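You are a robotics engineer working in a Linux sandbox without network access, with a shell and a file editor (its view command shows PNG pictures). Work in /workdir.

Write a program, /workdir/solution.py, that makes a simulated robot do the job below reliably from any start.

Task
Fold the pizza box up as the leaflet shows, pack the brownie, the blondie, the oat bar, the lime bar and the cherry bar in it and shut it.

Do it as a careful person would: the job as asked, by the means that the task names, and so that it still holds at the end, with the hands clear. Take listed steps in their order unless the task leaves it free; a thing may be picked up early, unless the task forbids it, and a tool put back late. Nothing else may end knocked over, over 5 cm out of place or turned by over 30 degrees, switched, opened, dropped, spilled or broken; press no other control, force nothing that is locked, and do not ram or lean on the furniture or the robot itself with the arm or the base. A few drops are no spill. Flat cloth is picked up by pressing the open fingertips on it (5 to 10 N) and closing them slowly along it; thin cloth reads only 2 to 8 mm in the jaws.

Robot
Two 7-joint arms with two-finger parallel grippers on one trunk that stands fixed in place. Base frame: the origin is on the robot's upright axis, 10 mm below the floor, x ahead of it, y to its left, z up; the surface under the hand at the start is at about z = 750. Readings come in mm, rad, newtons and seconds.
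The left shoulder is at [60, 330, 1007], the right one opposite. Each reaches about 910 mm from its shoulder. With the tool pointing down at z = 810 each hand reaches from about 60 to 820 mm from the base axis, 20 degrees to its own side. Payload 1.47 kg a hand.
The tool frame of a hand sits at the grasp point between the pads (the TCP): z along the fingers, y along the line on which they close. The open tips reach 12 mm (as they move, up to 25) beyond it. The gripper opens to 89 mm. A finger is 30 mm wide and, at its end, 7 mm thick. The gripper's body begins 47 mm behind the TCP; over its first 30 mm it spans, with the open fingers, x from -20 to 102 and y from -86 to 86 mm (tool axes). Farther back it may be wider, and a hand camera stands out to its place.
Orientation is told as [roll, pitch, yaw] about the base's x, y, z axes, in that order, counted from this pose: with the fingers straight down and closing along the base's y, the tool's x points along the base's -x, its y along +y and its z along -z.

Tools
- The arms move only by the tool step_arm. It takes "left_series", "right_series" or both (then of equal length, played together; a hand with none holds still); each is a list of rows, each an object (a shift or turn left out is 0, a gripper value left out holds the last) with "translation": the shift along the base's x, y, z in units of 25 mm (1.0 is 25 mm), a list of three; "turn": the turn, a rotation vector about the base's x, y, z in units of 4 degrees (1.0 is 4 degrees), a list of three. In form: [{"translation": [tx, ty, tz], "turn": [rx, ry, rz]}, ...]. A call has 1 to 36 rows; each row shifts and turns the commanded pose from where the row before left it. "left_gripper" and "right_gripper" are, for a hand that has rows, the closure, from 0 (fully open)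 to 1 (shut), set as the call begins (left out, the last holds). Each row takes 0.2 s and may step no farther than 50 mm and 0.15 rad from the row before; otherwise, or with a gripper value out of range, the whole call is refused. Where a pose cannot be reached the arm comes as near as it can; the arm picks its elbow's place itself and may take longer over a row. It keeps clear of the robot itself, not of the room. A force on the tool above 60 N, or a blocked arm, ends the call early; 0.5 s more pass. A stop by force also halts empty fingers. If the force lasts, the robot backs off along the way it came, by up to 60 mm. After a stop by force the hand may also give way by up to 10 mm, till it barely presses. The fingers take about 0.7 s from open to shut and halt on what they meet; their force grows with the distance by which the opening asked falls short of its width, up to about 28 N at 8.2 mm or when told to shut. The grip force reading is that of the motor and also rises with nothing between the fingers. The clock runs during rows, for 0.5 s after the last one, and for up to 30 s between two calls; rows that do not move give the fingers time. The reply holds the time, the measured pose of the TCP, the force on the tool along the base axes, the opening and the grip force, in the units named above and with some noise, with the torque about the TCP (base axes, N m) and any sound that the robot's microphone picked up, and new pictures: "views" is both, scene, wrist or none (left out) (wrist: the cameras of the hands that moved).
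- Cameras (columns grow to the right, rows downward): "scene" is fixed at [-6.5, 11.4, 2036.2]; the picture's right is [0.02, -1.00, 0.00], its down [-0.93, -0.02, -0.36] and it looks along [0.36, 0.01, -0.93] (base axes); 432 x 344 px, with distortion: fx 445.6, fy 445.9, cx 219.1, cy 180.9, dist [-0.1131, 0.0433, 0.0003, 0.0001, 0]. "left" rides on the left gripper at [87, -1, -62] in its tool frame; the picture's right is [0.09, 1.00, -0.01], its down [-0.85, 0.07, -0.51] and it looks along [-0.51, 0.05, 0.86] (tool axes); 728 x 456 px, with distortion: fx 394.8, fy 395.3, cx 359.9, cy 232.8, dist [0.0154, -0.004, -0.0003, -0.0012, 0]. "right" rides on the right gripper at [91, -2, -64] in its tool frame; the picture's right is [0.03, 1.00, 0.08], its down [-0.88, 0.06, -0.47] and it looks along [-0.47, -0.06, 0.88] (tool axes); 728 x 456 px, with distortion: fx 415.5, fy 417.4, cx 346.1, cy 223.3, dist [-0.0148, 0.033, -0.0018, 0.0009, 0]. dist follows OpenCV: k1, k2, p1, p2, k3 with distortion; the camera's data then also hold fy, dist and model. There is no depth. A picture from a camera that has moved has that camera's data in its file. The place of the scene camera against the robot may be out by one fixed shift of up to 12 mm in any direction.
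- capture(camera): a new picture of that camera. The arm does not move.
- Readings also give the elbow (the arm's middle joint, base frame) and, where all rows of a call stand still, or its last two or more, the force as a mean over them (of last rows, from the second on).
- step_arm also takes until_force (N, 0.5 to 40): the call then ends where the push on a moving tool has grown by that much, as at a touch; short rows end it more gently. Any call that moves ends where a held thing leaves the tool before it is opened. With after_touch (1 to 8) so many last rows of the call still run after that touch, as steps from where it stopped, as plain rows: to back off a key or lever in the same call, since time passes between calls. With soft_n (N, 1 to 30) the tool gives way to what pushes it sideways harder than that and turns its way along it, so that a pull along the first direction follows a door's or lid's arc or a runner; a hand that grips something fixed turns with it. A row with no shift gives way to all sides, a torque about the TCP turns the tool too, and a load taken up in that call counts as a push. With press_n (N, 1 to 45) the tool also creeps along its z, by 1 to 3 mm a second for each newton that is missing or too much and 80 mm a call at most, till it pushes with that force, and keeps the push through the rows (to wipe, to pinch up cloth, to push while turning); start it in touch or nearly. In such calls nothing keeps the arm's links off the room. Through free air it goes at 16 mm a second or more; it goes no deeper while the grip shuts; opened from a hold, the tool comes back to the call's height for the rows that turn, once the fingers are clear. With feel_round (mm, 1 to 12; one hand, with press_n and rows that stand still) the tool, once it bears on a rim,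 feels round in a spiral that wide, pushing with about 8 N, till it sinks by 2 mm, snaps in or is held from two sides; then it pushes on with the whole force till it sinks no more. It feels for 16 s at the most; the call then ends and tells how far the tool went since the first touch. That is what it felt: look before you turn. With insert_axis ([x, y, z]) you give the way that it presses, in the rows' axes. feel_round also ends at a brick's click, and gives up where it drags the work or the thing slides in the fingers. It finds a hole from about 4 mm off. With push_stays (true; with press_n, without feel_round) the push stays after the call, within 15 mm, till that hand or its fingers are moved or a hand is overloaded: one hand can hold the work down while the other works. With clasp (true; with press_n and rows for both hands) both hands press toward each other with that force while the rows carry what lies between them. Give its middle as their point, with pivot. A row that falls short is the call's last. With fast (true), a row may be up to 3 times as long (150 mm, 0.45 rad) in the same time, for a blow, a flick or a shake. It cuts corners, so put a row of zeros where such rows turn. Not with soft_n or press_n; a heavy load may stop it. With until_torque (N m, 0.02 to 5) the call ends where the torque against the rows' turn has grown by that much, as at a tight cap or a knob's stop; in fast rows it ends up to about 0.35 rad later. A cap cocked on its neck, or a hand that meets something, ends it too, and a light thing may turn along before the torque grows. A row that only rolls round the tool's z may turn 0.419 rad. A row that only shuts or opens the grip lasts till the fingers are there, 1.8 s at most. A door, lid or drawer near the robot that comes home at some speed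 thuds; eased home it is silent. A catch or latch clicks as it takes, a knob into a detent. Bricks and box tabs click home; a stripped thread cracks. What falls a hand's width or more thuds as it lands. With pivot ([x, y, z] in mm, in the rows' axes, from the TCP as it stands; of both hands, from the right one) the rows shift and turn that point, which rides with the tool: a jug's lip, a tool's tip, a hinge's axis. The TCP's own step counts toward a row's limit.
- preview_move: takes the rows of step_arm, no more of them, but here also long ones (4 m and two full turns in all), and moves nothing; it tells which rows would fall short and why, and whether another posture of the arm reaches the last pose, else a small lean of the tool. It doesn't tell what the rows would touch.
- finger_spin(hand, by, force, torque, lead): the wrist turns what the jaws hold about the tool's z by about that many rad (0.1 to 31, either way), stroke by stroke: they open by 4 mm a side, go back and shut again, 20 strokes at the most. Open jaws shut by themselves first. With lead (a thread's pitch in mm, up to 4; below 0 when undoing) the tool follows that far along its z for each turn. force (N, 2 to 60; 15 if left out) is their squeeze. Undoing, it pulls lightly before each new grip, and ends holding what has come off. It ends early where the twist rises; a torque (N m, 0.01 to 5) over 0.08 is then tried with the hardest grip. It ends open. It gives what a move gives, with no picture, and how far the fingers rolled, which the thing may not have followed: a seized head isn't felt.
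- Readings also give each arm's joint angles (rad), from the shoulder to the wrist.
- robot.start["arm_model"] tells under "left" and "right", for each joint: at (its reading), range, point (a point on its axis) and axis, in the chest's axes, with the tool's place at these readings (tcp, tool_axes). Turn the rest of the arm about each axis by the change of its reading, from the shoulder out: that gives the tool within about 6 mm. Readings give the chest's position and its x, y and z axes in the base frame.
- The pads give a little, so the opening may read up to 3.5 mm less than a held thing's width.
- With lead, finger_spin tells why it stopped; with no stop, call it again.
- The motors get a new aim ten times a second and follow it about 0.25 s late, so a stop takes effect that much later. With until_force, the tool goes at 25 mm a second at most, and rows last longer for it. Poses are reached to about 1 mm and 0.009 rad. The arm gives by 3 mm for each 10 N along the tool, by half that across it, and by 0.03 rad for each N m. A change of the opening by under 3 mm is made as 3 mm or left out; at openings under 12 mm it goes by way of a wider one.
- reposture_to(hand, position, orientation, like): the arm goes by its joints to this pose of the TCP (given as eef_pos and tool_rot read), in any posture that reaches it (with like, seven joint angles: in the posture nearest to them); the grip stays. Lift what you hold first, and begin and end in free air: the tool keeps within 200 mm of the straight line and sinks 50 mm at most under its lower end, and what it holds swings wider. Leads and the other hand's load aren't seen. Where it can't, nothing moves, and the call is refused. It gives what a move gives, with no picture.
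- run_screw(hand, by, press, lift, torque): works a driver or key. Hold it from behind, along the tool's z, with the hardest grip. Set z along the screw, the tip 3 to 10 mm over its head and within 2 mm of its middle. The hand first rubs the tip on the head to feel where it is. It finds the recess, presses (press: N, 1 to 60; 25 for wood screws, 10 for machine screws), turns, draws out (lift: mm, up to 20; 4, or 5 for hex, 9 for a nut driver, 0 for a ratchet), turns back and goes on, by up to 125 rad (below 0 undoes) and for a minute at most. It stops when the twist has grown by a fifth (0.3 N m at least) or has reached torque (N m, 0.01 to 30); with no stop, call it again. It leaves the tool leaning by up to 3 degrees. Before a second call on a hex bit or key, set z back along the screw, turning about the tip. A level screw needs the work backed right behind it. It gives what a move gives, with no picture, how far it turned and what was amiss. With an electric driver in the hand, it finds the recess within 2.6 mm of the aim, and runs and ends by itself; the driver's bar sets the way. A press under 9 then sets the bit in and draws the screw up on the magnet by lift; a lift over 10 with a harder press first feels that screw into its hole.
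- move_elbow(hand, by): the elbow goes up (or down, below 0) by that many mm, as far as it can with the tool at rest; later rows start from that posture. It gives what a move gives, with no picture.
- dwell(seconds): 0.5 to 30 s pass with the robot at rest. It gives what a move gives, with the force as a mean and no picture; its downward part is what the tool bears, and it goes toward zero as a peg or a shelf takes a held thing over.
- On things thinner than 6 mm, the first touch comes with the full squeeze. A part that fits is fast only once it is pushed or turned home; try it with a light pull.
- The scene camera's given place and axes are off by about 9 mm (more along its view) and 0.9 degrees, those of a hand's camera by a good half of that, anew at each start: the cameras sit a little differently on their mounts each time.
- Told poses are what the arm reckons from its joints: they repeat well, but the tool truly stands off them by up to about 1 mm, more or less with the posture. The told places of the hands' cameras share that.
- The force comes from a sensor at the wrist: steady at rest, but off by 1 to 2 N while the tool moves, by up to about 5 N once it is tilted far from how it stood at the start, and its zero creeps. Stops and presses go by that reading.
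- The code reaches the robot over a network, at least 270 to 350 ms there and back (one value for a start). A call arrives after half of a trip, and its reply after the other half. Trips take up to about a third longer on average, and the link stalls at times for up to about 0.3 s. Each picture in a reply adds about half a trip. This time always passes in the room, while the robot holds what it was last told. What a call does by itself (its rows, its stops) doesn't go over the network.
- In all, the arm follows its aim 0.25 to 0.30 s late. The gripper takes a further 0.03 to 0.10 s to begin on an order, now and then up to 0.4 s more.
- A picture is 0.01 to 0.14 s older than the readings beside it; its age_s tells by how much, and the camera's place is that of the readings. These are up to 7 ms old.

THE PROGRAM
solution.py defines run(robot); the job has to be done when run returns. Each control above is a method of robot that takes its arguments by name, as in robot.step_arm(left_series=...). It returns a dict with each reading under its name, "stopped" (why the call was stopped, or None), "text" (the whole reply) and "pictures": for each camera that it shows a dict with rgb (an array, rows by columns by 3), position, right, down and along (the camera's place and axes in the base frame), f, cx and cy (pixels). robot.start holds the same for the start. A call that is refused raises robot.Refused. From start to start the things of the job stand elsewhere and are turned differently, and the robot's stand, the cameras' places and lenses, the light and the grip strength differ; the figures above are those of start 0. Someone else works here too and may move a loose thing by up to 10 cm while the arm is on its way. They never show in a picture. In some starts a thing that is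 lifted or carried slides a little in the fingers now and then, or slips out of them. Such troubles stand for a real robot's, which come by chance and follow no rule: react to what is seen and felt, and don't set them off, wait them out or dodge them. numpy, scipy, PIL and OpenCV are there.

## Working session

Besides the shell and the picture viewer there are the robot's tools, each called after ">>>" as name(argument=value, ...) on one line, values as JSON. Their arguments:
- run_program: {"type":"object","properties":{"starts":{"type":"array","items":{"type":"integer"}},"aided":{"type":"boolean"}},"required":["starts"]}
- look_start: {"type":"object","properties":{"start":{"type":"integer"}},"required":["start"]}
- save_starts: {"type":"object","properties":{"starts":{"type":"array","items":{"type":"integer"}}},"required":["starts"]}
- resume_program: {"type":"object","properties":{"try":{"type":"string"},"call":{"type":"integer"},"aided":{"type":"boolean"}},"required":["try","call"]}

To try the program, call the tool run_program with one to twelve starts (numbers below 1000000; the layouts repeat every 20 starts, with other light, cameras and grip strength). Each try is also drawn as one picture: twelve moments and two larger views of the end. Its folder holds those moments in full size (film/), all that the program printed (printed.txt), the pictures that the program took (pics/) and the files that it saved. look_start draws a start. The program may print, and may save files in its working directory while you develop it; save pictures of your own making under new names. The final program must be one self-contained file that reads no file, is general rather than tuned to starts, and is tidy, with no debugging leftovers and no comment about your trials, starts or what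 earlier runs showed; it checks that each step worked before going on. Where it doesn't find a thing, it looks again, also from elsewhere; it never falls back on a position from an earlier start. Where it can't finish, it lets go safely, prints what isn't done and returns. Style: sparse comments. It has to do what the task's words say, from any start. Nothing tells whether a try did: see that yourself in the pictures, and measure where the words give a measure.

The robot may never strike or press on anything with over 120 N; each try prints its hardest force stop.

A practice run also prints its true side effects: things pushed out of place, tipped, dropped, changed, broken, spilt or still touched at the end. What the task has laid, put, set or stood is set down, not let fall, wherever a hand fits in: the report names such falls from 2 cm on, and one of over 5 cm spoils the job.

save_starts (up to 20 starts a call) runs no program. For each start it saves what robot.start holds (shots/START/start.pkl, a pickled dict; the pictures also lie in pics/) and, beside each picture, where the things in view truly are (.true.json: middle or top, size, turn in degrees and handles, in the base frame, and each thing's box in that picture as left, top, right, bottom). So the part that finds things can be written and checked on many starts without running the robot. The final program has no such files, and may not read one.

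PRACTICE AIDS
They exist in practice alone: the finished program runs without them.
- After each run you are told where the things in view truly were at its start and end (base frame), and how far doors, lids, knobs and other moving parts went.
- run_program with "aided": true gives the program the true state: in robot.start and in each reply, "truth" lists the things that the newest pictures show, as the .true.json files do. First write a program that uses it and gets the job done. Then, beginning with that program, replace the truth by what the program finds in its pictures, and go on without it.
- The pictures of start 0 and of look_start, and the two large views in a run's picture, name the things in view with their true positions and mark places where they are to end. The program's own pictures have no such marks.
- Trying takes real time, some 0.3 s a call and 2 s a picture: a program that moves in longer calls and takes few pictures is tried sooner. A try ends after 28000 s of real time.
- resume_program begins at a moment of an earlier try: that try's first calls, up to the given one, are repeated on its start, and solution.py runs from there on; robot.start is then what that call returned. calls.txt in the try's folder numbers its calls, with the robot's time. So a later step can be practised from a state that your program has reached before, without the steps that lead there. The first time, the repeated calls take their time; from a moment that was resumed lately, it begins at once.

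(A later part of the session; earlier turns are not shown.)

```bash
cd /workdir && cat dev/core.py dev/model.py
```

```text
from functools import lru_cache
from itertools import product

import cv2
import numpy as np
from scipy.optimize import least_squares
from scipy.spatial.transform import Rotation

HANDS = ('left', 'right')
DOWN = np.diag([-1.0, 1.0, -1.0])
FULL_OPEN = 88.8
JOINT_GIVE = np.array([0.56, 0.95, 1.57, 1.41, 0.75, 1.03, 1.0]) * 1e-6  # rad per N mm


def vec(*a):
    return np.array(a, float)


def sind(a):
    return np.sin(np.radians(a))


def cosd(a):
    return np.cos(np.radians(a))


def turn(v):
    """Rotation matrix of a rotation vector in degrees."""
    return cv2.Rodrigues(np.radians(np.asarray(v, float)))[0]


def wrap(a, period=360.0):
    return (a + period / 2) % period - period / 2


# A pose is [x, y, z, lean_x, lean_y, yaw]: the TCP, where the tool's top leans to, and its unwrapped yaw.
def axes_of(pose):
    return turn([-pose[4], pose[3], 0]) @ turn([0, 0, pose[5]]) @ DOWN


def tip_reach(opening):
    return np.sqrt(55.0 ** 2 - (opening / 2 - 8.9) ** 2) - 30.1


class Failure(Exception):
    pass


class Frame:
    """Table frame at a thing; with mirror -1 its y axis is flipped."""

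    def __init__(self, x, y, z, yaw, mirror=1):
        self.origin, self.yaw, self.mirror = vec(x, y, z), yaw, mirror
        self.axes = turn([0, 0, yaw]) @ np.diag([1.0, mirror, 1.0])

    def world(self, p):
        return np.asarray(p, float) @ self.axes.T + self.origin

    def local(self, p):
        return (np.asarray(p, float) - self.origin) @ self.axes

    def pose(self, p, yaw=0.0, lean=(0, 0), off=(0, 0), opening=0.0):
        """Pose that puts a fingertip point at p; off is that point's offset, in this frame, for an upright tool."""
        lean = self.axes[:2, :2] @ lean
        arm = turn([-lean[1], lean[0], 0]) @ self.axes @ vec(*off, -tip_reach(opening))
        return vec(*(self.world(p) - arm), *lean, self.yaw + self.mirror * yaw)


class Arms:
    def __init__(self, robot):
        self.robot = robot
        self.last = robot.start
        self.aim = {h: self.measured(h) for h in HANDS}

    def measured(self, hand):
        m = Rotation.from_euler('xyz', self.last[hand + '_tool_rot']).as_matrix()
        up = m[:, 2]
        lean = up[:2] / max(np.hypot(*up[:2]), 1e-9) * np.degrees(np.arctan2(np.hypot(*up[:2]), up[2]))
        flat = turn([lean[1], -lean[0], 0]) @ m
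        middle = 140 if hand == 'left' else -140
        yaw = middle + wrap(np.degrees(np.arctan2(flat[1, 0], flat[0, 0])) - middle)
        return vec(*self.last[hand + '_eef_pos'], *lean, yaw)

    def force(self, hand):
        return vec(*self.last[hand + '_wrist_force'])

    def opening(self, hand):
        return self.last[hand + '_opening']

    def tip(self, hand):
        pose = self.measured(hand)
        return pose[:3] + axes_of(pose)[:, 2] * tip_reach(self.opening(hand))

    def chain(self, hand, angles):
        """The joints' points and axes, the TCP and the tool's axes at these joint angles."""
        model = self.robot.start['arm_model'][hand]
        spin, shift, points, axes = np.eye(3), vec(*self.robot.start['chest position']), [], []
        for point, axis, at, now in zip(model['point'], model['axis'], model['at'], angles):
            points.append(spin @ point + shift)
            axes.append(spin @ axis)
            joint = turn(axes[-1] * np.degrees(now - at))
            spin, shift = joint @ spin, joint @ (shift - points[-1]) + points[-1]
        return np.array(points), np.array(axes), spin @ model['tcp'] + shift, spin @ np.transpose(model['tool_axes'])

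    def give(self, hand, force):
        """How far a force on the fingertips moves the hand off its aim, as a pose difference."""
        points, axes, tcp, _ = self.chain(hand, self.last[hand + '_joint angles'])
        jacobian = np.hstack([np.cross(axes, tcp - points), axes]).T
        load = np.r_[force, np.cross(axes_of(self.aim[hand])[:, 2] * 22, force)]
        d = jacobian @ (JOINT_GIVE * (load @ jacobian)) + load * vec(0.18, 0.18, 0.24, 3e-5, 3e-5, 3e-5)
        return vec(*d[:3], *np.degrees([d[4], -d[3], d[5]]))

    def play(self, paths, openings=None, touch=False, **options):
        """Runs equally long lists of poses, one row each. Tells whether a wanted touch ended them."""
        count = len(next(iter(paths.values())))
        for first in range(0, count, 36):
            args = dict(options)
            for hand, path in paths.items():
                rows = []
                for pose in path[first:first + 36]:
                    spin = Rotation.from_matrix(axes_of(pose) @ axes_of(self.aim[hand]).T).as_rotvec(degrees=True)
                    rows.append({'translation': ((pose[:3] - self.aim[hand][:3]) / 25).tolist(),
                                 'turn': (spin / 4).tolist()})
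                    self.aim[hand] = pose
                args[hand + '_series'] = rows
                if openings and openings.get(hand) is not None:
                    args[hand + '_gripper'] = float(np.clip(1 - openings[hand] / FULL_OPEN, 0, 1))
            self.last = self.robot.step_arm(**args)
            short = [h for h in paths if h + ' hand out of reach' in self.last['text']]
            self.aim.update({h: self.measured(h) for h in (HANDS if self.last['stopped'] else short)})
            if touch and self.last['stopped']:
                return True
            if self.last['stopped'] or short:
                raise Failure(self.last['stopped'] or 'a pose is out of reach')
        return False

    def move(self, hand, *poses, opening=None, **options):
        return self.both(*[{hand: pose} for pose in poses], openings={hand: opening}, **options)

    def grip(self, hand, opening):
        self.move(hand, self.aim[hand], opening=opening)
        return self.last[hand + '_grasp_force']

    def bear(self, hand, force):
        """Corrects the aim of a hand that presses down, so that it does so with this force."""
        here = self.measured(hand)
        lag = here - self.aim[hand] + self.give(hand, vec(0, 0, force - self.force(hand)[2]))
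        self.move(hand, here - lag * 33 / max(33, np.linalg.norm(lag[:3])), step=5)

    def settle(self, *hands):
        """Takes the free hands' small offsets from their aims out of the moves that follow."""
        self.aim.update({hand: self.measured(hand) for hand in hands})

    def both(self, *stations, step=40.0, openings=None, **options):
        """Moves both hands in step through stations, each a dict of poses."""
        paths, here = {h: [] for h in stations[0]}, dict(self.aim)
        for station in stations:
            d = {h: station[h] - here[h] for h in paths}
            n = max(1, *(int(np.ceil(max(np.linalg.norm(v[:3]) / step, np.linalg.norm(v[3:]) / 7.5))) for v in d.values()))
            for h in paths:
                paths[h] += [here[h] + d[h] * i / n for i in range(1, n + 1)]
            here = station
        return self.play(paths, openings, **options)

    def azimuth(self, hand, p):
        d = p[:2] - self.shoulder(hand)
        return np.degrees(np.arctan2(d[1], d[0]))

    def shoulder(self, hand):
        return self.chain(hand, [0])[0][0, :2]

    def reposture(self, hand, pose):
        """Goes to pose with the elbow up, where it keeps off whatever stands beside the robot."""
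        s, azimuth = (-1 if hand == 'left' else 1), self.azimuth(hand, pose)

        def misses(q):
            tcp, tool = self.chain(hand, q)[2:]
            return np.r_[(tcp - pose[:3]) / 300, (tool - axes_of(pose)).ravel(), q[2], (q - guess) / 50]

        guess = vec(s * np.radians(azimuth), 0, 0, 1.9, 0, 1.2, np.radians(s * (azimuth - pose[5])) - np.pi)
        like = least_squares(misses, guess).x
        angles = Rotation.from_matrix(axes_of(pose) @ DOWN).as_euler('xyz')
        self.last = self.robot.reposture_to(hand=hand, position=pose[:3].tolist(), orientation=angles.tolist(), like=like.tolist())
        self.aim[hand] = pose


# The box's frame: x away from the robot, y toward the lid, z up from the table. Outlines are those of the flat blank.
CARD = 3.0
SIDE_X, FLOOR_Y, EAR_Y, WALL = 86.5, 91.5, 88.0, 48.0
TOP_Y, INNER_Y, LID_Y, FLAP_Y, WING_X = -139.5, -146.2, 139.7, 313.0, 81.7


def both_halves(half):
    return half + [(-x, y) for x, y in half[::-1]]


def panels():
    """name: (parent, a point of the hinge, the way from it into the panel, outline)"""
    result = {
        'floor': (None, (0, 0), (0, 1), both_halves([(SIDE_X, -FLOOR_Y), (SIDE_X, FLOOR_Y)])),
        'front': ('floor', (0, -FLOOR_Y), (0, -1), both_halves([(88, TOP_Y), (88, -98), (SIDE_X, -FLOOR_Y)])),
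        'top': ('front', (0, TOP_Y), (0, -1), both_halves([(83.5, INNER_Y), (83.5, TOP_Y)])),
        'inner': ('top', (0, INNER_Y), (0, -1),
                  both_halves([(30, -192), (32, -195), (63, -195), (65, -192), (81, -192), (83.5, INNER_Y)])),
        'back': ('floor', (0, FLOOR_Y), (0, 1), both_halves([(SIDE_X, FLOOR_Y), (SIDE_X, LID_Y)])),
        'lid': ('back', (0, LID_Y), (0, 1), both_halves([(WING_X, LID_Y), (WING_X, FLAP_Y)])),
        'flap': ('lid', (0, FLAP_Y), (0, 1), both_halves([(76.3, FLAP_Y), (65, 351.5)]))}
    for s, at in ((-1, 'near'), (1, 'far')):
        for name, parent, hinge, way, outline in (
                ('side', 'floor', (SIDE_X, 0), (1, 0), [(SIDE_X, -EAR_Y), (134.5, -EAR_Y), (134.5, EAR_Y), (SIDE_X, EAR_Y)]),
                ('front ear', at + ' side', (0, -EAR_Y), (0, -1),
                 [(90, -147.7), (122.5, -147.7), (132.5, -128), (132.5, -EAR_Y), (90, -EAR_Y)]),
                ('back ear', at + ' side', (0, EAR_Y), (0, 1),
                 [(90, EAR_Y), (132.5, EAR_Y), (132.5, 123.2), (122.5, 143.3), (90, 143.3)]),
                ('wing', 'lid', (WING_X, 0), (1, 0),
                 [(WING_X, 146.3), (89.5, 148), (96, 152), (105.5, 161.8), (113.5, 174), (121.4, 189.5), (121.4, 290),
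                  (WING_X, 305.5)])):
            result[f'{at} {name}'] = (parent, (s * hinge[0], hinge[1]), (s * way[0], way[1]),
                                      [(s * x, y) for x, y in outline[::s]])
    return result


PANELS = panels()


def rim(outline, spacing):
    """Points along a counterclockwise outline and the outward directions there."""
    points, outward = [], []
    for a, b in zip(outline, np.roll(outline, -1, 0)):
        length = np.linalg.norm(b - a)
        count = int(round(length / spacing))
        points += [a + (b - a) * (i + 0.5) / count for i in range(count)]
        outward += [vec(b[1] - a[1], a[0] - b[0]) / length] * count
    return np.reshape(points, (-1, 2)), np.reshape(outward, (-1, 2))


@lru_cache(64)
def folded(*folds):
    """For each panel the rotation and shift from the flat blank to its place at these (panel, angle) folds."""
    folds, places = dict(folds), {None: (np.eye(3), np.zeros(3))}
    for name, (parent, hinge, way, _) in PANELS.items():
        spin, shift = places[parent]
        bend, hinge = turn(vec(way[1], -way[0], 0) * folds.get(name, 0)), vec(*hinge, CARD / 2)
        places[name] = (spin @ bend, spin @ (hinge - bend @ hinge) + shift)
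    return [np.array([places[name][i] for name in PANELS]) for i in (0, 1)]


def lifted(points, z):
    points = np.asarray(points, float)
    return np.concatenate([points, np.full_like(points[..., :1], z)], -1)


def unit(v):
    return v / np.maximum(np.linalg.norm(v, axis=-1, keepdims=True), 1e-9)
```

```bash
cd /workdir && cat dev/fold.py
```

```text
SIDES = (('near', -1), ('far', 1))


def both_of(part):
    return [f'{at} {part}' for at, _ in SIDES]


def on_lid(back, fold, along, depth):
    """y and z of a point so far along the lid and inward from it, at these angles of the back wall and the lid."""
    c, s = cosd(back + fold), sind(back + fold)
    return vec(FLOOR_Y, CARD / 2) + (LID_Y - FLOOR_Y) * vec(cosd(back), sind(back)) + along * vec(c, s) + depth * vec(-s, c)


class Finger:
    """Poses for a shut hand that works with its fingers' narrow side, on a line out from a hinge of the box."""

    def __init__(self, job, hand, hinge, out, yaw, length=0.0, aside=(0, 0)):
        self.job, self.hand, self.length, self.yaw = job, hand, length, yaw
        self.hinge, self.out, self.aside = vec(*hinge), vec(*out), vec(*aside)

    def at(self, distance, z, lean=0.0, push=(0, 0)):
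        """The tip's inner edge so far out from the hinge; push is the force inward and downward."""
        box = self.job.box
        pose = box.pose((*(self.hinge + self.out * distance), z), self.yaw, self.out * lean + self.aside, -15 * self.out)
        give = self.give(push)
        return pose - give * 36 / max(36, np.linalg.norm(give[:3]))

    def give(self, push):
        return self.job.arms.give(self.hand, self.job.box.axes @ vec(*self.out * push[0], push[1]))

    def beside(self, z):
        return self.at(self.length + 5, z)

    def on_edge(self, angle, force, down=0.0):
        """Presses the panel's cut edge toward the hinge, so that friction carries it up to this angle."""
        c, s, lift = cosd(angle), sind(angle), 5 * min(1, angle / 9)
        return self.at(self.length * c + 1.5 * s, 1.5 + self.length * s - 1.5 * c, -2,
                       (force * c + lift * s, force * s - lift * c + down))

    def on_face(self, angle, down=0.0):
        """Pushes the raised panel from outside."""
        c, s, radius = cosd(angle), sind(angle), self.length - 9.5
        if angle >= 90:
            return self.at(radius * c, 1.5 + radius * s, min((angle - 90) / 5, 8), (0, down))
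        below, lean, push = (np.interp(angle, (12, 30, 50, 80), v) for v in ((7, 9, 12, 12), (3, 8, 6, 0), (12, 10, 5, 4)))
        return self.at(self.length * c + 1.5 * s, np.clip(self.length * s - below, 2.5, radius), lean, (push, 0))

    def sweep(self, start, end):
        return [self.on_face(t) for t in (12, 20, 30, 40, 50, 60, *range(75, 180, 15)) if start <= t <= end]

    def push(self):
        """The force with which the hand pushes inward and downward."""
        force = self.job.arms.force(self.hand) @ self.job.box.axes
        return vec(force[:2] @ self.out, force[2])


class Folding(Scene):
    def across(self, x, y, length=0.0):
        return Finger(self, self.front, (-x, y), (-1, 0), 0, length), Finger(self, self.rear, (x, y), (1, 0), 180, length)

    def from_front(self, y, length=0.0):
        return Finger(self, self.front, (0, y), (0, -1), -270, length)

    def from_rear(self, y, length=0.0):
        return Finger(self, self.rear, (0, y), (0, 1), 270, length)

    def together(self, fingers, poses, **options):
        paths = {finger.hand: poses(finger) for finger in fingers}
        return self.arms.both(*[dict(zip(paths, station)) for station in zip(*paths.values())], **options)

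    def hover(self, *fingers):
        self.approach(lambda: {finger.hand: finger.beside(90) for finger in fingers})

    def lower(self, *fingers):
        """Brings the fingertips down beside the panels' edges."""
        self.together(fingers, lambda finger: [finger.beside(70), finger.beside(42)], step=20)
        self.together(fingers, lambda finger: [finger.beside(7)], until_force=6)
        self.arms.settle(*[finger.hand for finger in fingers])

    def press(self, finger, force, lean=10):
        z = CARD + 30 * sind(lean)
        self.arms.move(finger.hand, finger.at(0, 90, lean), finger.at(0, 60, lean))
        self.arms.move(finger.hand, finger.at(0, z + 7, lean), step=12)
        self.arms.move(finger.hand, finger.at(0, z, lean, (0, 0.7 * force)), step=5)
        self.arms.bear(finger.hand, force)
        self.anchor = finger.hand, self.box.local(self.arms.tip(finger.hand))

    def follow(self):
        """Shifts the box's frame by as much as the finger that holds it down has been pushed aside."""
        hand, spot = self.anchor
        self.box.origin[:2] += (self.arms.tip(hand) - self.box.world(spot))[:2]

    def pry(self, panels, angle, force, holder=None):
        """Lifts flat panels by their edges till a finger fits under them. Tells whether they came along."""
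        a = self.arms
        self.lower(*panels)
        self.together(panels, lambda panel: [panel.at(panel.length + 4, -1, -2), panel.on_edge(0, 0, 3), panel.on_edge(0, 5, 3)], step=4)
        self.note('edge')
        loaded = {panel.hand: panel.on_edge(0, force, 3) for panel in panels}
        rest = dict(a.aim)
        if holder:
            loaded[holder.hand] = rest[holder.hand] - holder.give((force / 2, 0))
        a.both(loaded, step=4)
        self.note('loaded')
        self.together(panels, lambda panel: [panel.on_edge(t, force * np.interp(t, (14, 32), (1, 0.9 if holder else 0.75)))
                                             for t in np.linspace(0, angle, 15)], step=8)
        carried = min(panel.push()[0] for panel in panels) > 3
        self.note('pry')
        self.together(panels, lambda panel: [panel.on_edge(angle, 0.7 * force)] * 6 + [
            panel.on_edge(angle, 0.3 * force), panel.at(panel.length, panel.length * sind(angle) - 5), panel.beside(14)], step=8)
        if holder:
            a.move(holder.hand, rest[holder.hand], step=4)
            self.follow()
        self.note('released')
        return carried

    def crease(self, pair):
        force = min(40, *(35 / np.linalg.norm(panel.give((1, 0))[:3]) for panel in pair))
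        self.hover(*pair)
        self.pry(pair, 42, force)

    def fold_over(self, panel, most, force):
        """Folds a raised panel far over and lets the crease set, since it springs back nearly half way."""
        a = self.arms
        a.move(panel.hand, *panel.sweep(12, most - 5), panel.on_face(most, force), step=8)
        self.robot.dwell(seconds=2.5)
        self.note('flat', True)
        a.move(panel.hand, *panel.sweep(60, most - 5)[::-1], panel.at(30, 75), step=15)

    def fold_in(self, panel, holder, most, force, press=True):
        if press:
            self.press(holder, 42)
        self.lift(panel.hand, z=70)
        self.arms.move(panel.hand, *[panel.at(panel.length + 7, z, 3) for z in (70, 40, 20, 10, 5, 2.5)])
        self.fold_over(panel, most, force)

    def lift(self, *hands, z=90):
        a = self.arms
        here = {hand: a.measured(hand) for hand in hands}
        a.both(here, {hand: here[hand] + vec(0, 0, max(0, z - self.box.local(a.tip(hand))[2]), 0, 0, 0) for hand in hands})
        a.settle(*hands)

    def stations(self, front, rear):
        return {self.front: self.box.pose(front[:3], front[3]), self.rear: self.box.pose(rear[:3], rear[3])}

    def regroup(self, front, rear):
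        """Goes to high stations and raises the elbows, which wander as the hands move."""
        a, poses = self.arms, self.stations(front, rear)
        a.both(poses)
        for hand in HANDS:
            if abs(a.last[hand + '_joint angles'][2]) > 0.1:
                a.reposture(hand, poses[hand])

    def slide_blank(self, attempt):
        """Takes the blank between the fingertips by its ends and slides it to where there is room to fold it."""
        a = self.arms
        ends = (Finger(self, self.front, (0, -192), (0, -1), -90), Finger(self, self.rear, (0, 351.5), (0, 1), 90))
        goal = work_place(self.box, self.edge, self.busy, [a.shoulder(self.front), a.shoulder(self.rear)])
        a.both(self.stations((0, -90, 170, -90), (0, 250, 170, 90)))
        for _ in range(4):
            self.hover(*ends)
            start = self.box
            if apart(start, goal) < 7:
                return
            self.lower(*ends)
            self.together(ends, lambda end: [end.at(4, 0.4, -2), end.at(0, 0.4, -2, (5, 0))], step=3)
            path = []
            for k in np.linspace(0, 1, int(apart(start, goal) / 20) + 2)[1:]:
                self.box = Frame(*(start.origin + k * (goal.origin - start.origin)), start.yaw + k * (goal.yaw - start.yaw),
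                                 start.mirror)
                path.append({end.hand: end.at(0, 0.4, -2, (5, 0)) for end in ends})
            if a.both(*path, touch=True, until_force=14):
                self.box = start
                self.lift(*HANDS)
            else:
                self.together(ends, lambda end: [end.at(4, 1), end.at(5, 30)], step=8)
        raise Failure('the blank does not follow the fingers')

    def fold_sides(self, attempt):
        sides = self.across(SIDE_X, 0, WALL)
        self.arms.both(self.stations((-120, -110, 150, 0), (120, 170, 150, 180)))
        self.crease(sides)
        for side, holder in zip(sides, self.across(35, 0)[::-1]):
            self.lift(holder.hand)
            self.fold_in(side, holder, 163, 27)
        self.lift(*HANDS, z=110)
        self.folds.update(dict.fromkeys(both_of('side'), 97))
        self.folds.update(dict.fromkeys(both_of('front ear') + both_of('back ear'), -35))
        self.locate(*self.folds)

    def turn_ear(self, hand, end, s):
        def pose(angle, z=20):
            normal = vec(s * cosd(angle), end * sind(angle))
            p = vec(s * SIDE_X, end * EAR_Y) + 38 * vec(-s * sind(angle), end * cosd(angle))
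            return self.box.pose((*(p + normal * (1.5 + np.abs(normal) @ (15, 6))), z), 180 * end)

        a = self.arms
        a.move(hand, pose(-75, 75))
        a.move(hand, pose(-75), step=14)
        a.move(hand, *[pose(t) for t in range(-60, 121, 15)], pose(135, 15), pose(150, 10), pose(163, 9), *[pose(172, 9)] * 7)
        self.note('ear flat')
        a.move(hand, pose(160, 10), pose(140, 15), pose(120), pose(100), pose(80), pose(60), pose(60, 75))

    def fold_ears(self, attempt):
        self.approach(lambda: self.stations((-130, -120, 110, -180), (60, 200, 110, 270)), *self.folds)
        for hand, holder, end, part in ((self.front, self.from_rear(55), -1, 'front ear'),
                                        (self.rear, self.from_front(-55), 1, 'back ear')):
            self.lift(hand)
            self.arms.move(hand, self.box.pose((-100, 150 * end, 90), 180 * end))
            self.press(holder, 40)
            for at, s in SIDES:
                self.turn_ear(hand, end, s)
                self.folds[f'{at} {part}'] = 95
        self.lift(self.front)
        self.approach(lambda: self.stations((0, -110, 130, -270), (0, 130, 130, 270)), *self.folds)

    def square_sides(self):
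        for _, s in SIDES[::-1]:
            self.arms.move(self.front, *[self.box.pose((s * x, -60, z), -270, off=(-6 * s, 0)) for x, z in (
                (108, 75), (108, 34), (92, 34), (86, 34), (86, 34), (100, 34), (100, 75))], step=20)
        self.folds.update(dict.fromkeys(both_of('side'), 92))

    def raise_front(self, attempt):
        a, wall, holder = self.arms, self.from_front(TOP_Y, 53), self.from_rear(35)
        self.press(holder, 48)
        self.square_sides()
        self.hover(wall)
        self.anchor = holder.hand, self.box.local(a.tip(holder.hand))
        self.pry([wall], 44, 21, holder)
        a.move(self.front, wall.at(59, 5, 8), step=10)
        self.note('pried')
        a.move(self.front, *[wall.at(92 * cosd(t) - WALL, 80 * sind(t), min(4 + t, 15))
                             for t in (4, 10, 16, 22, 30, 40, 50, 60, 70, 80, 90)], step=10)
        self.note('raised')

    def roll_inner_wall(self, attempt):
        a, hand = self.arms, self.front
        outside, inside = (Finger(self, hand, (0, 0), (0, s), -270) for s in (-1, 1))
        a.move(hand, outside.at(80, 72, 8), outside.at(72, 65, 6), outside.at(60, 62, 8), inside.at(-76, 57, -8), step=4)
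        self.note('over')
        a.move(hand, *[inside.at(y, z, 0, (0, f)) for y, z, f in (
            (-76, 53, 8), (-75, 49, 10), (-74, 44, 8), (-70, 34, 6), (-65, 20, 3), (-62, 8, 2))],
            inside.at(-58, 3, -2, (0, 3)), step=3)
        self.note('low')
        a.move(hand, inside.at(-66, 3, -1, (6, 0)), inside.at(-69, 3.5, -1, (10, 0)), inside.at(-80, 4, -1), step=1.5)
        gaps = [np.inf]
        for _ in range(7):
            self.follow()
            gaps.append(self.box.local(a.tip(hand))[1] + 68.3)
            self.note('home %.1f' % gaps[-1])
            if gaps[-1] < 3 and gaps[-2] - gaps[-1] < 1:
                break
            a.move(hand, inside.at(gaps[-1] - 85, 4, -1, (min(40, inside.push()[0] + 3), 0)), step=1.5)
        a.move(hand, inside.at(-65, 8), inside.at(-40, 12), inside.at(-40, 80), step=10)
        self.folds.update(front=90, top=75, inner=105)
        self.approach(lambda: {hand: self.box.pose((0, -87, 90), -270)}, 'front')
        top = Finger(self, hand, (0, -102), (0, 1), -270)
        a.move(hand, top.at(0, 58), step=15)
        a.move(hand, top.at(0, 52, 0, (0, 10)), top.at(0, 51, 0, (0, 30)), step=2)
        self.note('latched')
        self.lift(*HANDS)
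        self.folds.update(front=90, top=90, inner=90)
        self.approach(lambda: self.stations((0, -110, 130, -270), (0, 130, 130, 270)), 'front')

    def crease_wings(self, attempt):
        self.arms.both(self.stations((-140, -40, 150, 0), (140, 240, 150, 180)))
        self.crease(self.across(WING_X, 240, 40))
        self.lift(*HANDS)
        self.folds.update(dict.fromkeys(both_of('wing'), 20))

    def crease_back(self, attempt):
        """Lifts the lid by the end of a creased wing, so that a finger fits under it afterwards."""
        a = self.arms
        back = Finger(self, self.rear, (108, FLOOR_Y), (0, 1), 270, 210, (4, 0))
        holder = Finger(self, self.front, (25, -30), (0, -1), -270)
        self.regroup((-100, 0, 130, -90), (110, 320, 130, 270))
        self.hover(back, holder)
        self.press(holder, 42, 6)
        self.lower(back)
        a.move(self.rear, back.at(213, 1.5, 3), back.at(204, 2, 4), back.at(201, 6, 12), back.at(198, 11, 20),
               back.at(195, 17, 22), step=2)
        arc = [back.at(195 * cosd(t), 180 * sind(t), 22) for t in (10, 20, 30, 42)]
        a.move(self.rear, *arc, *arc[-1:] * 7, step=10)
        self.note('wing up')
        a.move(self.rear, *arc[::-1], back.at(230, 25, 22), back.at(280, 70, 10), step=15)
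        self.folds.update(back=14)

    def raise_back(self, attempt):
        a, back = self.arms, self.from_rear(FLOOR_Y, 280)
        self.approach(lambda: {self.rear: back.beside(120)}, 'back', *both_of('wing'))
        arc = {t: back.at(250 * cosd(t), 238 * sind(t), 22) for t in (4, 8, 13, *range(20, 101, 10), 103)}
        a.move(self.rear, back.at(280, 50, 22))
        a.move(self.rear, back.at(275, 17, 22), arc[4], arc[8], arc[13], step=6)
        a.move(self.rear, *[arc[t] for t in arc if t > 13], step=15)
        self.note('back', True)
        a.move(self.rear, *[arc[t] for t in range(90, 39, -10)], back.at(280, 150, 10), step=25)
        a.move(self.rear, back.at(280, 250), back.at(140, 250))
        a.move(self.rear, *[back.at(215 * cosd(t) - 30, 7 + 215 * sind(t), 8) for t in (55, 45, 35, 25, 15, *[8] * 12)], step=20)
        self.note('lid down')
        a.move(self.rear, back.at(170, 130, 8), step=15)
        self.lift(self.front, z=110)
        self.folds.update(back=12)

    def fold_flap(self, attempt):
        """Presses the lid down so that the flap lands on a leaning finger, which then folds it over."""
        a, flap, holder = self.arms, self.from_rear(FLAP_Y, 39), self.from_front(208)
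        self.approach(lambda: {self.rear: flap.at(55, 130), self.front: holder.at(10, 130, 10)}, 'back')
        a.move(self.rear, flap.at(60, 60, 22))
        a.move(self.rear, flap.at(50, 20, 22), flap.at(32, 13, 22), step=8)
        self.note('die', True)
        a.move(self.front, holder.at(5, 60, 10), holder.at(0, 20, 10), step=8)
        a.move(self.front, holder.at(0, 8.2, 10, (0, 34)), step=3)
        a.bear(self.front, 44)
        self.note('stamped', True)
        a.move(self.rear, *flap.sweep(30, 165), flap.on_face(170, 10), step=8)
        self.robot.dwell(seconds=3)
        self.note('flat', True)
        a.move(self.rear, *flap.sweep(60, 165)[::-1], flap.at(30, 75), step=15)
        self.lift(self.rear, z=140)
        self.lift(self.front, z=140)
        self.folds.update(flap=100)

    def crease_lid(self, attempt):
        """Swings the lid over till it meets the sides, so that it stands upright afterwards."""
        a, lid, stop = self.arms, self.from_rear(0), self.from_front(-81)

        def behind(back, fold, radius=156):
            lean = np.interp(back + fold, (90, 150), (22, 6))
            along = max(back + fold, 90 - lean)
            return lid.at(*(on_lid(back, fold, radius + 18, -1.5) - 18 * vec(cosd(along), sind(along))), lean)

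        a.both(self.stations((-50, -80, 170, -270), (50, 300, 170, 270)), openings=dict.fromkeys(HANDS, 0))
        self.regroup((0, -110, 150, -270), (0, 360, 150, 270))
        self.approach(lambda: {self.front: stop.at(0, 110, 18), self.rear: lid.at(350, 120)}, 'back', *both_of('wing'))
        a.move(self.front, stop.at(0, 60, 18), step=15)
        a.settle(self.front)
        a.move(self.front, stop.at(0, 55, 18, (0, 25)), step=4)
        a.move(self.rear, lid.at(350, 50, 22))
        a.move(self.rear, lid.at(335, 15, 22), lid.at(304, 15, 22), lid.at(298, 35, 22), step=6)
        self.note('under')
        swing = [behind(22, 0), behind(30, 6), *[behind(b, 12) for b in (40, 50, 60, 70, 80, 89)], behind(90, 22),
                 *[behind(90, t, 60 / sind(t)) for t in (25, 30, 40, 50, 60)]]
        a.move(self.rear, *swing[:-2], step=15)
        a.move(self.rear, *swing[-2:], step=5, touch=True, until_force=8)
        self.robot.dwell(seconds=3)
        self.note('lid 60', True)
        a.move(self.rear, *swing[-2:3:-1], lid.at(260, 200, 10), lid.at(260, 260), step=15)
        self.lift(self.front, z=150)
        self.folds.update(back=53, lid=33)

    def shut_lid(self, attempt):
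        """Pinches the wings in between both hands and lowers the lid by them. Their spring then keeps it shut."""
        a = self.arms

        def pinch(p, lean, gap=1.5, force=0.0):
            y, z = p - 20 * vec(sind(lean), cosd(lean))
            return {hand: Finger(self, hand, (s * WING_X, y), (s, 0), 90 + 90 * s, aside=(0, lean)).at(gap, z, 0, (force, 0))
                    for hand, s in ((self.front, -1), (self.rear, 1))}

        def hold(back, fold, lean, depth, ahead, *grip):
            """The fingers' middle lies so far ahead of a point of the wings."""
            return pinch(on_lid(back, fold, 125, depth) + ahead * vec(-cosd(lean), sind(lean)), lean, *grip)

        self.regroup((-150, -60, 200, 0), (160, 150, 260, 180))
        a.both(dict(a.aim), openings=dict.fromkeys(HANDS, 30))
        self.approach(lambda: pinch(vec(60, 200), -18, 55), 'back', 'lid', *both_of('wing'))
        back, fold = self.truly('back', 'lid')
        a.both(hold(back, fold, -18, 20, -20, 45), step=15)
        self.note('beside', True)
        for t in (30, 45, 60, 70, 80):
            a.both(hold(back, fold, -18, 39.7 * sind(t), -20, 39.7 * cosd(t) + 1.5, 4.5), step=3)
            self.note('wings %d' % t, True)
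        a.both(hold(back, fold, -18, 39.7, -20, 1.5, 9), step=2)
        self.note('firm', True)
        a.both(hold(back, fold, -18, 39.7, -20, 3.5, 3), step=2)
        for k in (0.5, 1):
            a.both(hold(back + k * (76 - back), fold + k * (44 - fold), -18 + 8 * k, 39.7, -20, 3.5, 3), step=5)
            self.note('tip', True)
        a.both(hold(76, 44, -10, 39.7, -20, 1.5, 16), step=2)
        self.note('firm', True)
        for b, f, lean in ((82, 48, -8), (86, 55, -5), (87, 66, 0), (87, 76, 0), (87, 84, 0)):
            a.both(pinch(on_lid(b, f, 112, 2) + 20 * vec(-cosd(lean), sind(lean)), lean, 1.5, 16), step=4)
            self.note('down %d' % (b + f), True)
        a.both(pinch(on_lid(87, 84, 112, 2) - (20, 0), 0, 12), step=4)
        self.note('free', True)
        self.robot.dwell(seconds=5)
        self.note('later', True)
```

```bash
cd /workdir && cat dev/scene.py dev/pack.py dev/aid.py dev/dbg.py dev/mka.sh dev/st.py
```

```text
CAMERAS = HANDS + ('scene',)
SIGN = {'left': 1, 'right': -1}


def apart(a, b):
    """How far the box's corners lie from each other in two frames."""
    corners = lifted(rectangle(-135, 135, -190, 350), 0)
    return np.linalg.norm(a.world(corners) - b.world(corners), axis=1).max()


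class Scene:
    """Finds the box and what stands round it, and keeps track of its place and folds."""

    def __init__(self, robot):
        self.robot, self.arms = robot, Arms(robot)
        self.mounts = {camera: np.zeros(6) for camera in CAMERAS}
        self.cameras, self.folds = CAMERAS, {}
        self.box = self.slab = self.edge = self.busy = self.leaflet = None
        self.front, self.rear = 'right', 'left'

    def look(self, cameras=None):
        return [View(c, {**self.arms.last, **self.robot.capture(camera=c)}, self.mounts[c]) for c in cameras or self.cameras]

    def overview(self, attempt=0):
        x, y = ((330, 0), (400, -110), (400, 110))[attempt % 3]
        poses = {hand: vec(x, y + 170 * s, 1100, 12, 0, 0) for hand, s in SIGN.items()}
        return poses

    def find_blank(self, views):
        fits = []
        for mirror in (1, -1):
            mounts = {hand: np.zeros(6) for hand in HANDS}
            for view in views:
                view.correct(mounts[view.camera])
            fits.append(fit_box(views, guess_box(views, 742, mirror, {}), {}, reach=25, mounts=mounts, level=True))
        frame, _, outlines = max(fits, key=lambda fit: agreement(fit[2]))
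        if agreement(outlines) < 0.65:
            raise Failure('the flat box is not to be seen')
        self.box = frame
        self.front, self.rear = HANDS[::-frame.mirror]

    def feel_table(self):
        a, F, levels = self.arms, self.box, []
        for hand, y, yaw in ((self.front, -20, -270), (self.rear, 240, 270)):
            a.move(hand, F.pose((0, y, 150), yaw), F.pose((0, y, 30), yaw), step=25)
            if not a.move(hand, F.pose((0, y, -15), yaw), step=1.5, touch=True, until_force=3):
                raise Failure('the table is not where it was seen')
            levels.append(a.tip(hand)[2] - CARD + 0.3)
            a.move(hand, F.pose((0, y, 150), yaw))
        if np.ptp(levels) > 3:
            raise Failure('the hands felt the table at different heights')
        F.origin[2] = np.mean(levels)

    def survey(self, attempt):
        """Views the blank from four sides, which also shows how the cameras sit, and feels the table's height."""
        a = self.arms
        for hand, pose in self.overview(attempt).items():
            a.reposture(hand, pose)
        a.both(dict(a.aim), openings=dict.fromkeys(HANDS, 0))
        *views, fixed = self.look(CAMERAS)
        self.find_blank(views)
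        x, y = np.clip(self.box.world((0, 80, 0))[:2], (380, -100), (520, 100))
        for dx, dy, z, lean_x, lean_y, yaw in ((0, 200, 1060, 0, 8, 90), (50, 150, 1020, -8, 0, 180), (0, 200, 930, 0, 0, 270)):
            a.both({hand: vec(x + dx, y + dy * s, z, lean_x, lean_y * s, yaw * s) for hand, s in SIGN.items()})
            views += self.look(HANDS)
        mounts = {hand: np.zeros(6) for hand in HANDS}
        self.box, _, outlines = fit_box(views, self.box, {}, reach=20, mounts=mounts, level=True)
        if min(agreement(outlines[:2]), agreement(outlines[-2:])) < 0.65:
            raise Failure('the box moved while it was viewed')
        self.feel_table()
        self.box = fit_box(views, self.box, {}, reach=8, mounts=mounts)[0]
        self.mounts.update(mounts)
        self.cameras = CAMERAS if self.align(fixed) else HANDS
        views = views[:6] + [fixed] * ('scene' in self.cameras)
        self.slab = find_slab(views, self.box)
        if self.slab.quality < 0.4:
            raise Failure('the slab is not to be seen')
        self.edge, self.leaflet = near_edge(views, self.box), leaflet_foot(views, self.slab)
        self.busy = clutter(views, self.box, self.slab, self.edge)

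    def align(self, view):
        """Finds how the fixed camera sits from where it sees the blank."""
        view.correct(np.zeros(6))
        middle = (0, 80, 0)
        seen = guess_box([view], self.box.origin[2], self.box.mirror, {}).world(middle)
        for shift in (np.zeros(3), view.axes @ (self.box.world(middle) - seen)):
            mounts = {view.camera: np.r_[shift, 0, 0, 0]}
            if agreement(fit_box([view], self.box, {}, reach=30, mounts=mounts, fixed=True)[2]) > 0.75:
                self.mounts.update(mounts)
                return True
        return False

    def locate(self, *free):
        self.box, self.folds, outlines = fit_box(self.look(), self.box, self.folds, free)
        return outlines

    def approach(self, station, *free):
        """Takes hands to the poses that station gives, again if the box turns out to lie elsewhere."""
        for _ in range(4):
            before = self.box
            self.arms.both(station())
            self.locate(*free)
            if apart(before, self.box) < 8:
                return
        raise Failure('the box does not lie still')


BARS = 5
SLOTS = ((31, 2), (31, -48), (31, 52), (-31, -30), (-31, 34))


def hand_points(opening):
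    """Corners of the fingers, the gripper's body and its camera, in tool axes."""
    tip, half = tip_reach(opening), opening / 2
    parts = [(x, half + out, tip - back) for x in (-15, 0, 15) for out, back in ((0, 0), (7, 0), (9, 15), (16, 22), (22, 40))]
    parts += [(x, half + 42, -47) for x in (-20, 20)] + [(x, 25, z) for x, z in ((102, -47), (120, -80), (-45, -110))]
    return np.array([(x, s * y, z) for x, y, z in parts for s in (-1, 1)])


class Grasp:
    """A hold on two sides of a bar; the hand may lean about its closing line, away from its camera."""

    def __init__(self, hand, bar, yaw, lean):
        self.hand, self.bar, self.yaw, self.lean = hand, bar, yaw, lean
        self.opening = bar.size[0] + 14

    def pose(self, place, yaw):
        """The pose that holds the bar level with its foot at place."""
        return Frame(*place, yaw).pose((-4 * sind(self.lean), 0, 4 + 15 * sind(self.lean)), lean=(self.lean, 0),
                                       opening=self.bar.size[0])

    def above(self, height):
        return self.pose(self.bar.place + (0, 0, height), self.yaw)


class Job(Folding):
    def __init__(self, robot):
        super().__init__(robot)
        self.packed = []

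    def parked(self, hand):
        return vec(380, 240 * SIGN[hand], 1050, 6, 0, 0)

    def loose_bars(self, views):
        table = self.box.origin[2]
        allowed = ((self.slab.distance(TABLE) < 130) & ~covered(self.box, self.folds, 10)
                   & (self.leaflet.local(lifted(TABLE, 0))[..., 0] < -10))
        bars = []
        for spot in bar_spots(views, table + SLAB_HEIGHT, allowed, BARS + 3 - len(self.packed)):
            bar = fit_bar(views, vec(*spot, table + SLAB_HEIGHT * (self.slab.distance(spot) < 3)))
            if bar.quality > 0.5 and all(other.distance(bar.place) > 10 for other in bars):
                bars.append(bar)
        return sorted(bars, key=lambda bar: -bar.quality)[:BARS - len(self.packed)]

    def clearance(self, grasp, bars):
        pose = grasp.above(0)
        points = pose[:3] + hand_points(grasp.opening) @ axes_of(pose).T
        x, y, z = self.box.local(points).T
        rim_height = np.maximum(53, (y - FLOOR_Y) * np.tan(np.radians(self.folds.get('back', 0))) + 50)
        gaps = [0.5 * z - self.leaflet.local(points)[:, 0] - 8,
                np.max([np.abs(x) - 90, np.abs(y - 110) - 205, z - rim_height], 0) - 3]
        gaps += [np.maximum(bar.distance(points), 3 * (points[:, 2] - bar.place[2] - bar.size[2]))
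                 for bar in bars if bar is not grasp.bar]
        return np.min(gaps)

    def choose_grasp(self, bars):
        a, options = self.arms, []
        for bar, (hand, s), quarter, lean in product(bars, SIGN.items(), range(4), (0, 10, 18, 26, 34)):
            azimuth = a.azimuth(hand, bar.place)
            twist = (s * (bar.frame.yaw + 90 * quarter - azimuth)) % 360
            grasp = Grasp(hand, bar, azimuth + s * twist, lean)
            pose = grasp.above(0)
            stretch = np.linalg.norm(pose[:2] - 260 * axes_of(pose)[:2, 2] - a.shoulder(hand))
            if 25 < twist < 325 and stretch < 695:
                gap = self.clearance(grasp, bars)
                options.append((min(gap, 10) - lean / 8 - stretch / 100 - abs(twist - 180) / 300, gap, len(options), grasp))
        if not options or max(options)[1] < -3:
            raise Failure('no bar can be reached')
        return max(options)[3]

    def squeeze(self, grasp):
        """Shuts the fingers in small steps till they hold the bar lightly."""
        a, opening = self.arms, grasp.bar.size[0] + 0.5
        for _ in range(7):
            force = a.grip(grasp.hand, opening)
            self.note('grip %.1f' % (opening - grasp.bar.size[0]))
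            if force > 2.2:
                return
            a.grip(grasp.hand, opening + 4)
            opening -= np.clip((3.3 - force) / 1.6, 0.7, 1.8)
        raise Failure('the fingers found no bar')

    def pack_one(self, grasp):
        a, hand, F = self.arms, grasp.hand, self.box
        a.move(hand, grasp.pose(F.world((110, np.clip(F.local(grasp.bar.place)[1], -150, 150), 230)), grasp.yaw),
               opening=grasp.opening)
        a.move(hand, grasp.above(150), grasp.above(60))
        bar = fit_bar(self.look(), grasp.bar.place)
        self.note('hover', bar=bar)
        if bar.quality < 0.5 or np.linalg.norm(bar.place - grasp.bar.place) > 6:
            a.move(hand, grasp.above(200))
            return
        grasp.yaw += wrap(bar.frame.yaw - grasp.yaw, 90)
        grasp.bar = bar
        a.move(hand, grasp.above(28))
        a.settle(hand)
        a.move(hand, grasp.above(0), until_force=4)
        self.squeeze(grasp)
        x, y = SLOTS[len(self.packed)]
        flip = grasp.lean > 5 and y > 10
        yaw = F.yaw + F.mirror * ((270 if flip else 90) if hand == self.rear else (-90 if flip else -270))
        high = F.origin[2] + 66 - bar.place[2]
        a.move(hand, grasp.above(high), grasp.pose(F.world((170, 0, 66)), grasp.yaw), step=20)
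        a.move(hand, *[grasp.pose(F.world((x, min(y, 10), 66)), t) for t in np.linspace(grasp.yaw, yaw, 6)],
               grasp.pose(F.world((x, y, 66)), yaw), step=20)
        self.locate('back')
        F = self.box
        a.move(hand, grasp.pose(F.world((x, y, 36)), yaw), step=12)
        a.settle(hand)
        a.move(hand, grasp.pose(F.world((x, y, CARD)), yaw), until_force=7)
        self.note('set')
        a.grip(hand, a.opening(hand) + 8)
        a.move(hand, grasp.pose(F.world((x, y, 40)), yaw), step=10)
        a.move(hand, grasp.pose(F.world((x, y, 130)), yaw))
        self.packed.append(fit_bar(self.look(), F.world((x, y, CARD))))
        self.note('packed', bar=self.packed[-1])
        a.move(hand, grasp.pose(F.world((x, y, 230)), yaw))

    def pack(self, attempt):
        for _ in range(2 * BARS):
            if len(self.packed) == BARS:
                return
            self.arms.both({hand: self.parked(hand) for hand in HANDS}, openings=dict.fromkeys(HANDS, FULL_OPEN))
            self.pack_one(self.choose_grasp(self.loose_bars(self.look())))
        raise Failure('not all bars could be packed')

import pickle, traceback
REC = []
def squash(r):
    r = {k: v for k, v in r.items() if k not in ('text', 'arm_model')}
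    r['pictures'] = {c: dict(p, rgb=cv2.imencode('.png', p['rgb'])[1]) for c, p in r['pictures'].items()}
    return r

class Dev(Job):
    cheat = True; stage = ''; T = {}; quiet = ()
    def look(self, cameras=None):
        rs = [(c, {**self.arms.last, **self.robot.capture(camera=c)}) for c in cameras or self.cameras]
        self.T = {t['name']: t for c, r in rs for t in r.get('truth') or []}
        REC.append(dict(stage=self.stage, shots=[(c, squash(r)) for c, r in rs], T=self.T, mounts=dict(self.mounts), folds=dict(self.folds),
                        box=self.box and (*self.box.origin, self.box.yaw, self.box.mirror), state=self.state(), time=self.arms.last['time_s']))
        return [View(c, r, self.mounts[c]) for c, r in rs]
    def state(self):
        f = lambda F: F and (*F.origin, F.yaw, F.mirror)
        b = lambda B: B and (*B.place, B.frame.yaw, tuple(B.size))
        return dict(edge=f(self.edge), leaflet=f(self.leaflet), slab=b(self.slab), packed=[b(x) for x in self.packed], cameras=self.cameras)
    def locate(self, *free, **kw):
        before, folds = self.box, dict(self.folds)
        out = super().locate(*free, **kw)
        REC[-1]['free'] = free
        G = true_frame(self.T, self.box.origin[2])
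        print('  L%d t=%.0f ok %.2f' % (len(REC) - 1, self.arms.last['time_s'], agreement(out)), 'moved %.1f' % apart(before, self.box),
              G and 'err %s %.1f' % (G.local(self.box.origin)[:2], self.box.yaw - G.yaw), self.changes())
        self.seen = dict(self.folds)
        if self.cheat:
            self.folds = folds
            if G and apart(G, self.box) > 3: self.box = G
        return out
    def truly(self, *names):
        print('  seen', {n: round(self.seen[n], 1) for n in names})
        return [self.told[dict(back='bw', lid='lid')[n]] for n in names]
    told = {}
    def changes(self):
        now = {s: self.T['pizza box ' + n]['now'] for n, s in SHORT.items() if 'pizza box ' + n in self.T}
        new = {s: v for s, v in now.items() if abs(v - self.told.get(s, 0)) > 1.5}
        self.told = {**self.told, **new}
        return ' '.join('%s=%.0f' % kv for kv in new.items())
    def note(self, tag, look=False, bar=None):
        a, F = self.arms, self.box
        if look: self.look()
        elif bar is None and not tag.startswith('grip') and 'truth' in self.robot.start: self.T = truth(self.robot, [self.front if tag in ('pried', 'raised', 'over', 'low', 'home', 'latched', 'lid 60', 'lid 82') else self.rear])
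        if bar is not None:
            T = [t for n, t in self.T.items() if not n.startswith('pizza')]
            t = min(T, key=lambda t: np.linalg.norm(bar.place[:2] - t['centre'][:2])) if T else None
            print(' ', tag, F.local(bar.place), 'q %.2f' % bar.quality, t and (t['name'], bar.place[:2] - t['centre'][:2], round(wrap(bar.frame.yaw - t['yaw'], 90)), bar.size[::2] - t['size'][::2]))
        elif tag.startswith('grip'): print('  ', tag, '%.1f' % max(a.last[h + '_grasp_force'] for h in HANDS), end='')
        else: print(' ', tag, *['%s F%s' % (F.local(a.tip(h)), np.int32(np.round(a.force(h) @ F.axes))) for h in (self.front, self.rear) if F.local(a.tip(h))[2] < 85 or np.linalg.norm(a.force(h)) > 2.5], self.changes(), 'ELBOW %d' % a.last['left_elbow'][1] if a.last['left_elbow'][1] > 360 else '', [l for l in a.last['text'].split('\n') if 'heard' in l] or '')

def dev_run(job, names):
    try:
        for n in names.split():
            job.stage = n; print(n); getattr(job, n)(0)
            if n in WANT and not WANT[n](job.told): raise Failure('truth says %s failed %s' % (n, job.told))
            if n == 'survey':
                G = true_frame(job.T); print('  err', G.local(job.box.origin), job.cameras, 'slab', job.slab.place, job.slab.size, round(job.slab.quality, 2), 'edge', job.edge.origin[0], job.edge.yaw, 'leaflet', job.leaflet.origin[0], job.leaflet.yaw)
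    except Exception as e:
        print('FAILED', repr(e)[:300], [(f.name, f.lineno) for f in traceback.extract_tb(e.__traceback__)], [l[:400] for l in job.arms.last['text'].split('\n') if 'reach' in l]); job.note('failed', True)
    pickle.dump(REC, open('rec.pkl', 'wb'))
ALL = 'survey slide_blank fold_sides fold_ears raise_front roll_inner_wall crease_wings raise_back fold_flap fold_wings pack shut_lid'


def restore(robot, r):
    j = Dev(robot); a = j.arms; s = r['state']
    a.aim = {h: a.aim[h] - a.give(h, a.force(h)) for h in HANDS}
    j.mounts = {c: vec(*m) for c, m in r['mounts'].items()}; j.folds = dict(r['folds']); j.box = Frame(*r['box'])
    j.front, j.rear = HANDS[::-j.box.mirror]
    j.edge, j.leaflet, j.slab, j.cameras = Frame(*s['edge']), Frame(*s['leaflet']), Block(*s['slab']), s['cameras']
    j.packed = [Block(*b) for b in s['packed']]; j.busy = np.float32(4 * (j.slab.distance(TABLE) < 2))
    return j

WANT = dict(fold_sides=lambda t: min(t.get('Ls', 0), t.get('Rs', 0)) > 75, roll_inner_wall=lambda t: t.get('wt', 0) + t.get('iw', 0) > 170)
WANT.update(fold_flap=lambda t: t.get('fl', 0) > 60, fold_wings=lambda t: min(t.get('Lw', 0), t.get('Rw', 0)) > 80)


np.set_printoptions(precision=1, suppress=True, linewidth=200)
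PIV = {'back wall': (0, 91.5), 'front wall': (0, -91.5), 'left side': (-86.5, 0), 'right side': (86.5, 0)}
PIV2 = {'lid': (0, 139.7), 'lid flap': (0, 313), 'left lid wing': (-81.7, 226.5), 'right lid wing': (81.7, 226.5)}
SHORT = {'left side': 'Ls', 'right side': 'Rs', 'left front ear': 'Lfe', 'right front ear': 'Rfe', 'left back ear': 'Lbe', 'right back ear': 'Rbe', 'front wall': 'fw', 'wall top': 'wt',
         'inner wall': 'iw', 'back wall': 'bw', 'lid': 'lid', 'left lid wing': 'Lw', 'right lid wing': 'Rw', 'lid flap': 'fl'}

def truth(robot, cams=('scene',)):
    T = {}
    for c in cams:
        for t in robot.capture(camera=c).get('truth') or []: T[t['name']] = t
    return T

def angles(T):
    return ' '.join('%s=%.1f' % (s, T['pizza box ' + n]['now']) for n, s in SHORT.items() if 'pizza box ' + n in T and abs(T['pizza box ' + n]['now']) > .7)

def true_frame(T, z=None):
    A = []; B = []
    if 'pizza box' in T: A.append((0, 0)); B.append(T['pizza box']['centre'][:2])
    piv = dict(PIV)
    if abs(T.get('pizza box back wall', {}).get('now', 9)) < 2 and abs(T.get('pizza box lid', {}).get('now', 9)) < 2: piv.update(PIV2)
    for n, q in piv.items():
        if 'pizza box ' + n in T: A.append(q); B.append(T['pizza box ' + n]['pivot'][:2])
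    if len(A) < 2: return None
    A = np.array(A, float); B = np.array(B, float)
    a = (A - A.mean(0)) @ [1, 1j]; b = (B - B.mean(0)) @ [1, 1j]
    w = np.angle((b * a.conj()).sum())
    c = B.mean(0) @ [1, 1j] - np.exp(1j * w) * (A.mean(0) @ [1, 1j])
    w = np.degrees(w)
    return Frame(c.real, c.imag, T['pizza box']['foot_top_z'][0] if z is None else z, wrap(w, 180), 1 if abs(w) < 90 else -1)

def preview(a, hand, *poses):
    rows = []; here = a.aim[hand]
    for pose in poses:
        n = int(abs(pose[5] - here[5]) // 90 + 1)
        for p in [here + (pose - here) * i / n for i in range(1, n + 1)]:
            rows.append({'translation': ((p[:3] - here[:3]) / 25).tolist(), 'turn': (Rotation.from_matrix(axes_of(p) @ axes_of(here).T).as_rotvec(degrees=True) / 4).tolist()}); here = p
    return a.robot.preview_move(**{hand + '_series': rows})

#!/bin/bash
cd /workdir; dev/mk.sh core model view see bars spot scene fold pack dbg aid
# usage: st.py run index -> STATE literal on stdout; the call number of that look on stderr
import sys,pickle,re,numpy as np
np.set_printoptions(legacy='1.25')
r=pickle.load(open(f'/workdir/runs/{sys.argv[1]}/rec.pkl','rb'))[int(sys.argv[2])]
print('STATE =',repr(dict(state=r['state'],folds=r['folds'],box=r['box'],mounts={c:m.tolist() for c,m in r['mounts'].items()})))
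L=open(f'/workdir/runs/{sys.argv[1]}/calls.txt').read().split('\n')
print(r['stage'],r['time'],[l[:70] for l in L if (m:=re.search(r'([\d.]+) ?s',l)) and abs(float(m[1])-r['time'])<1.3],file=sys.stderr)
```

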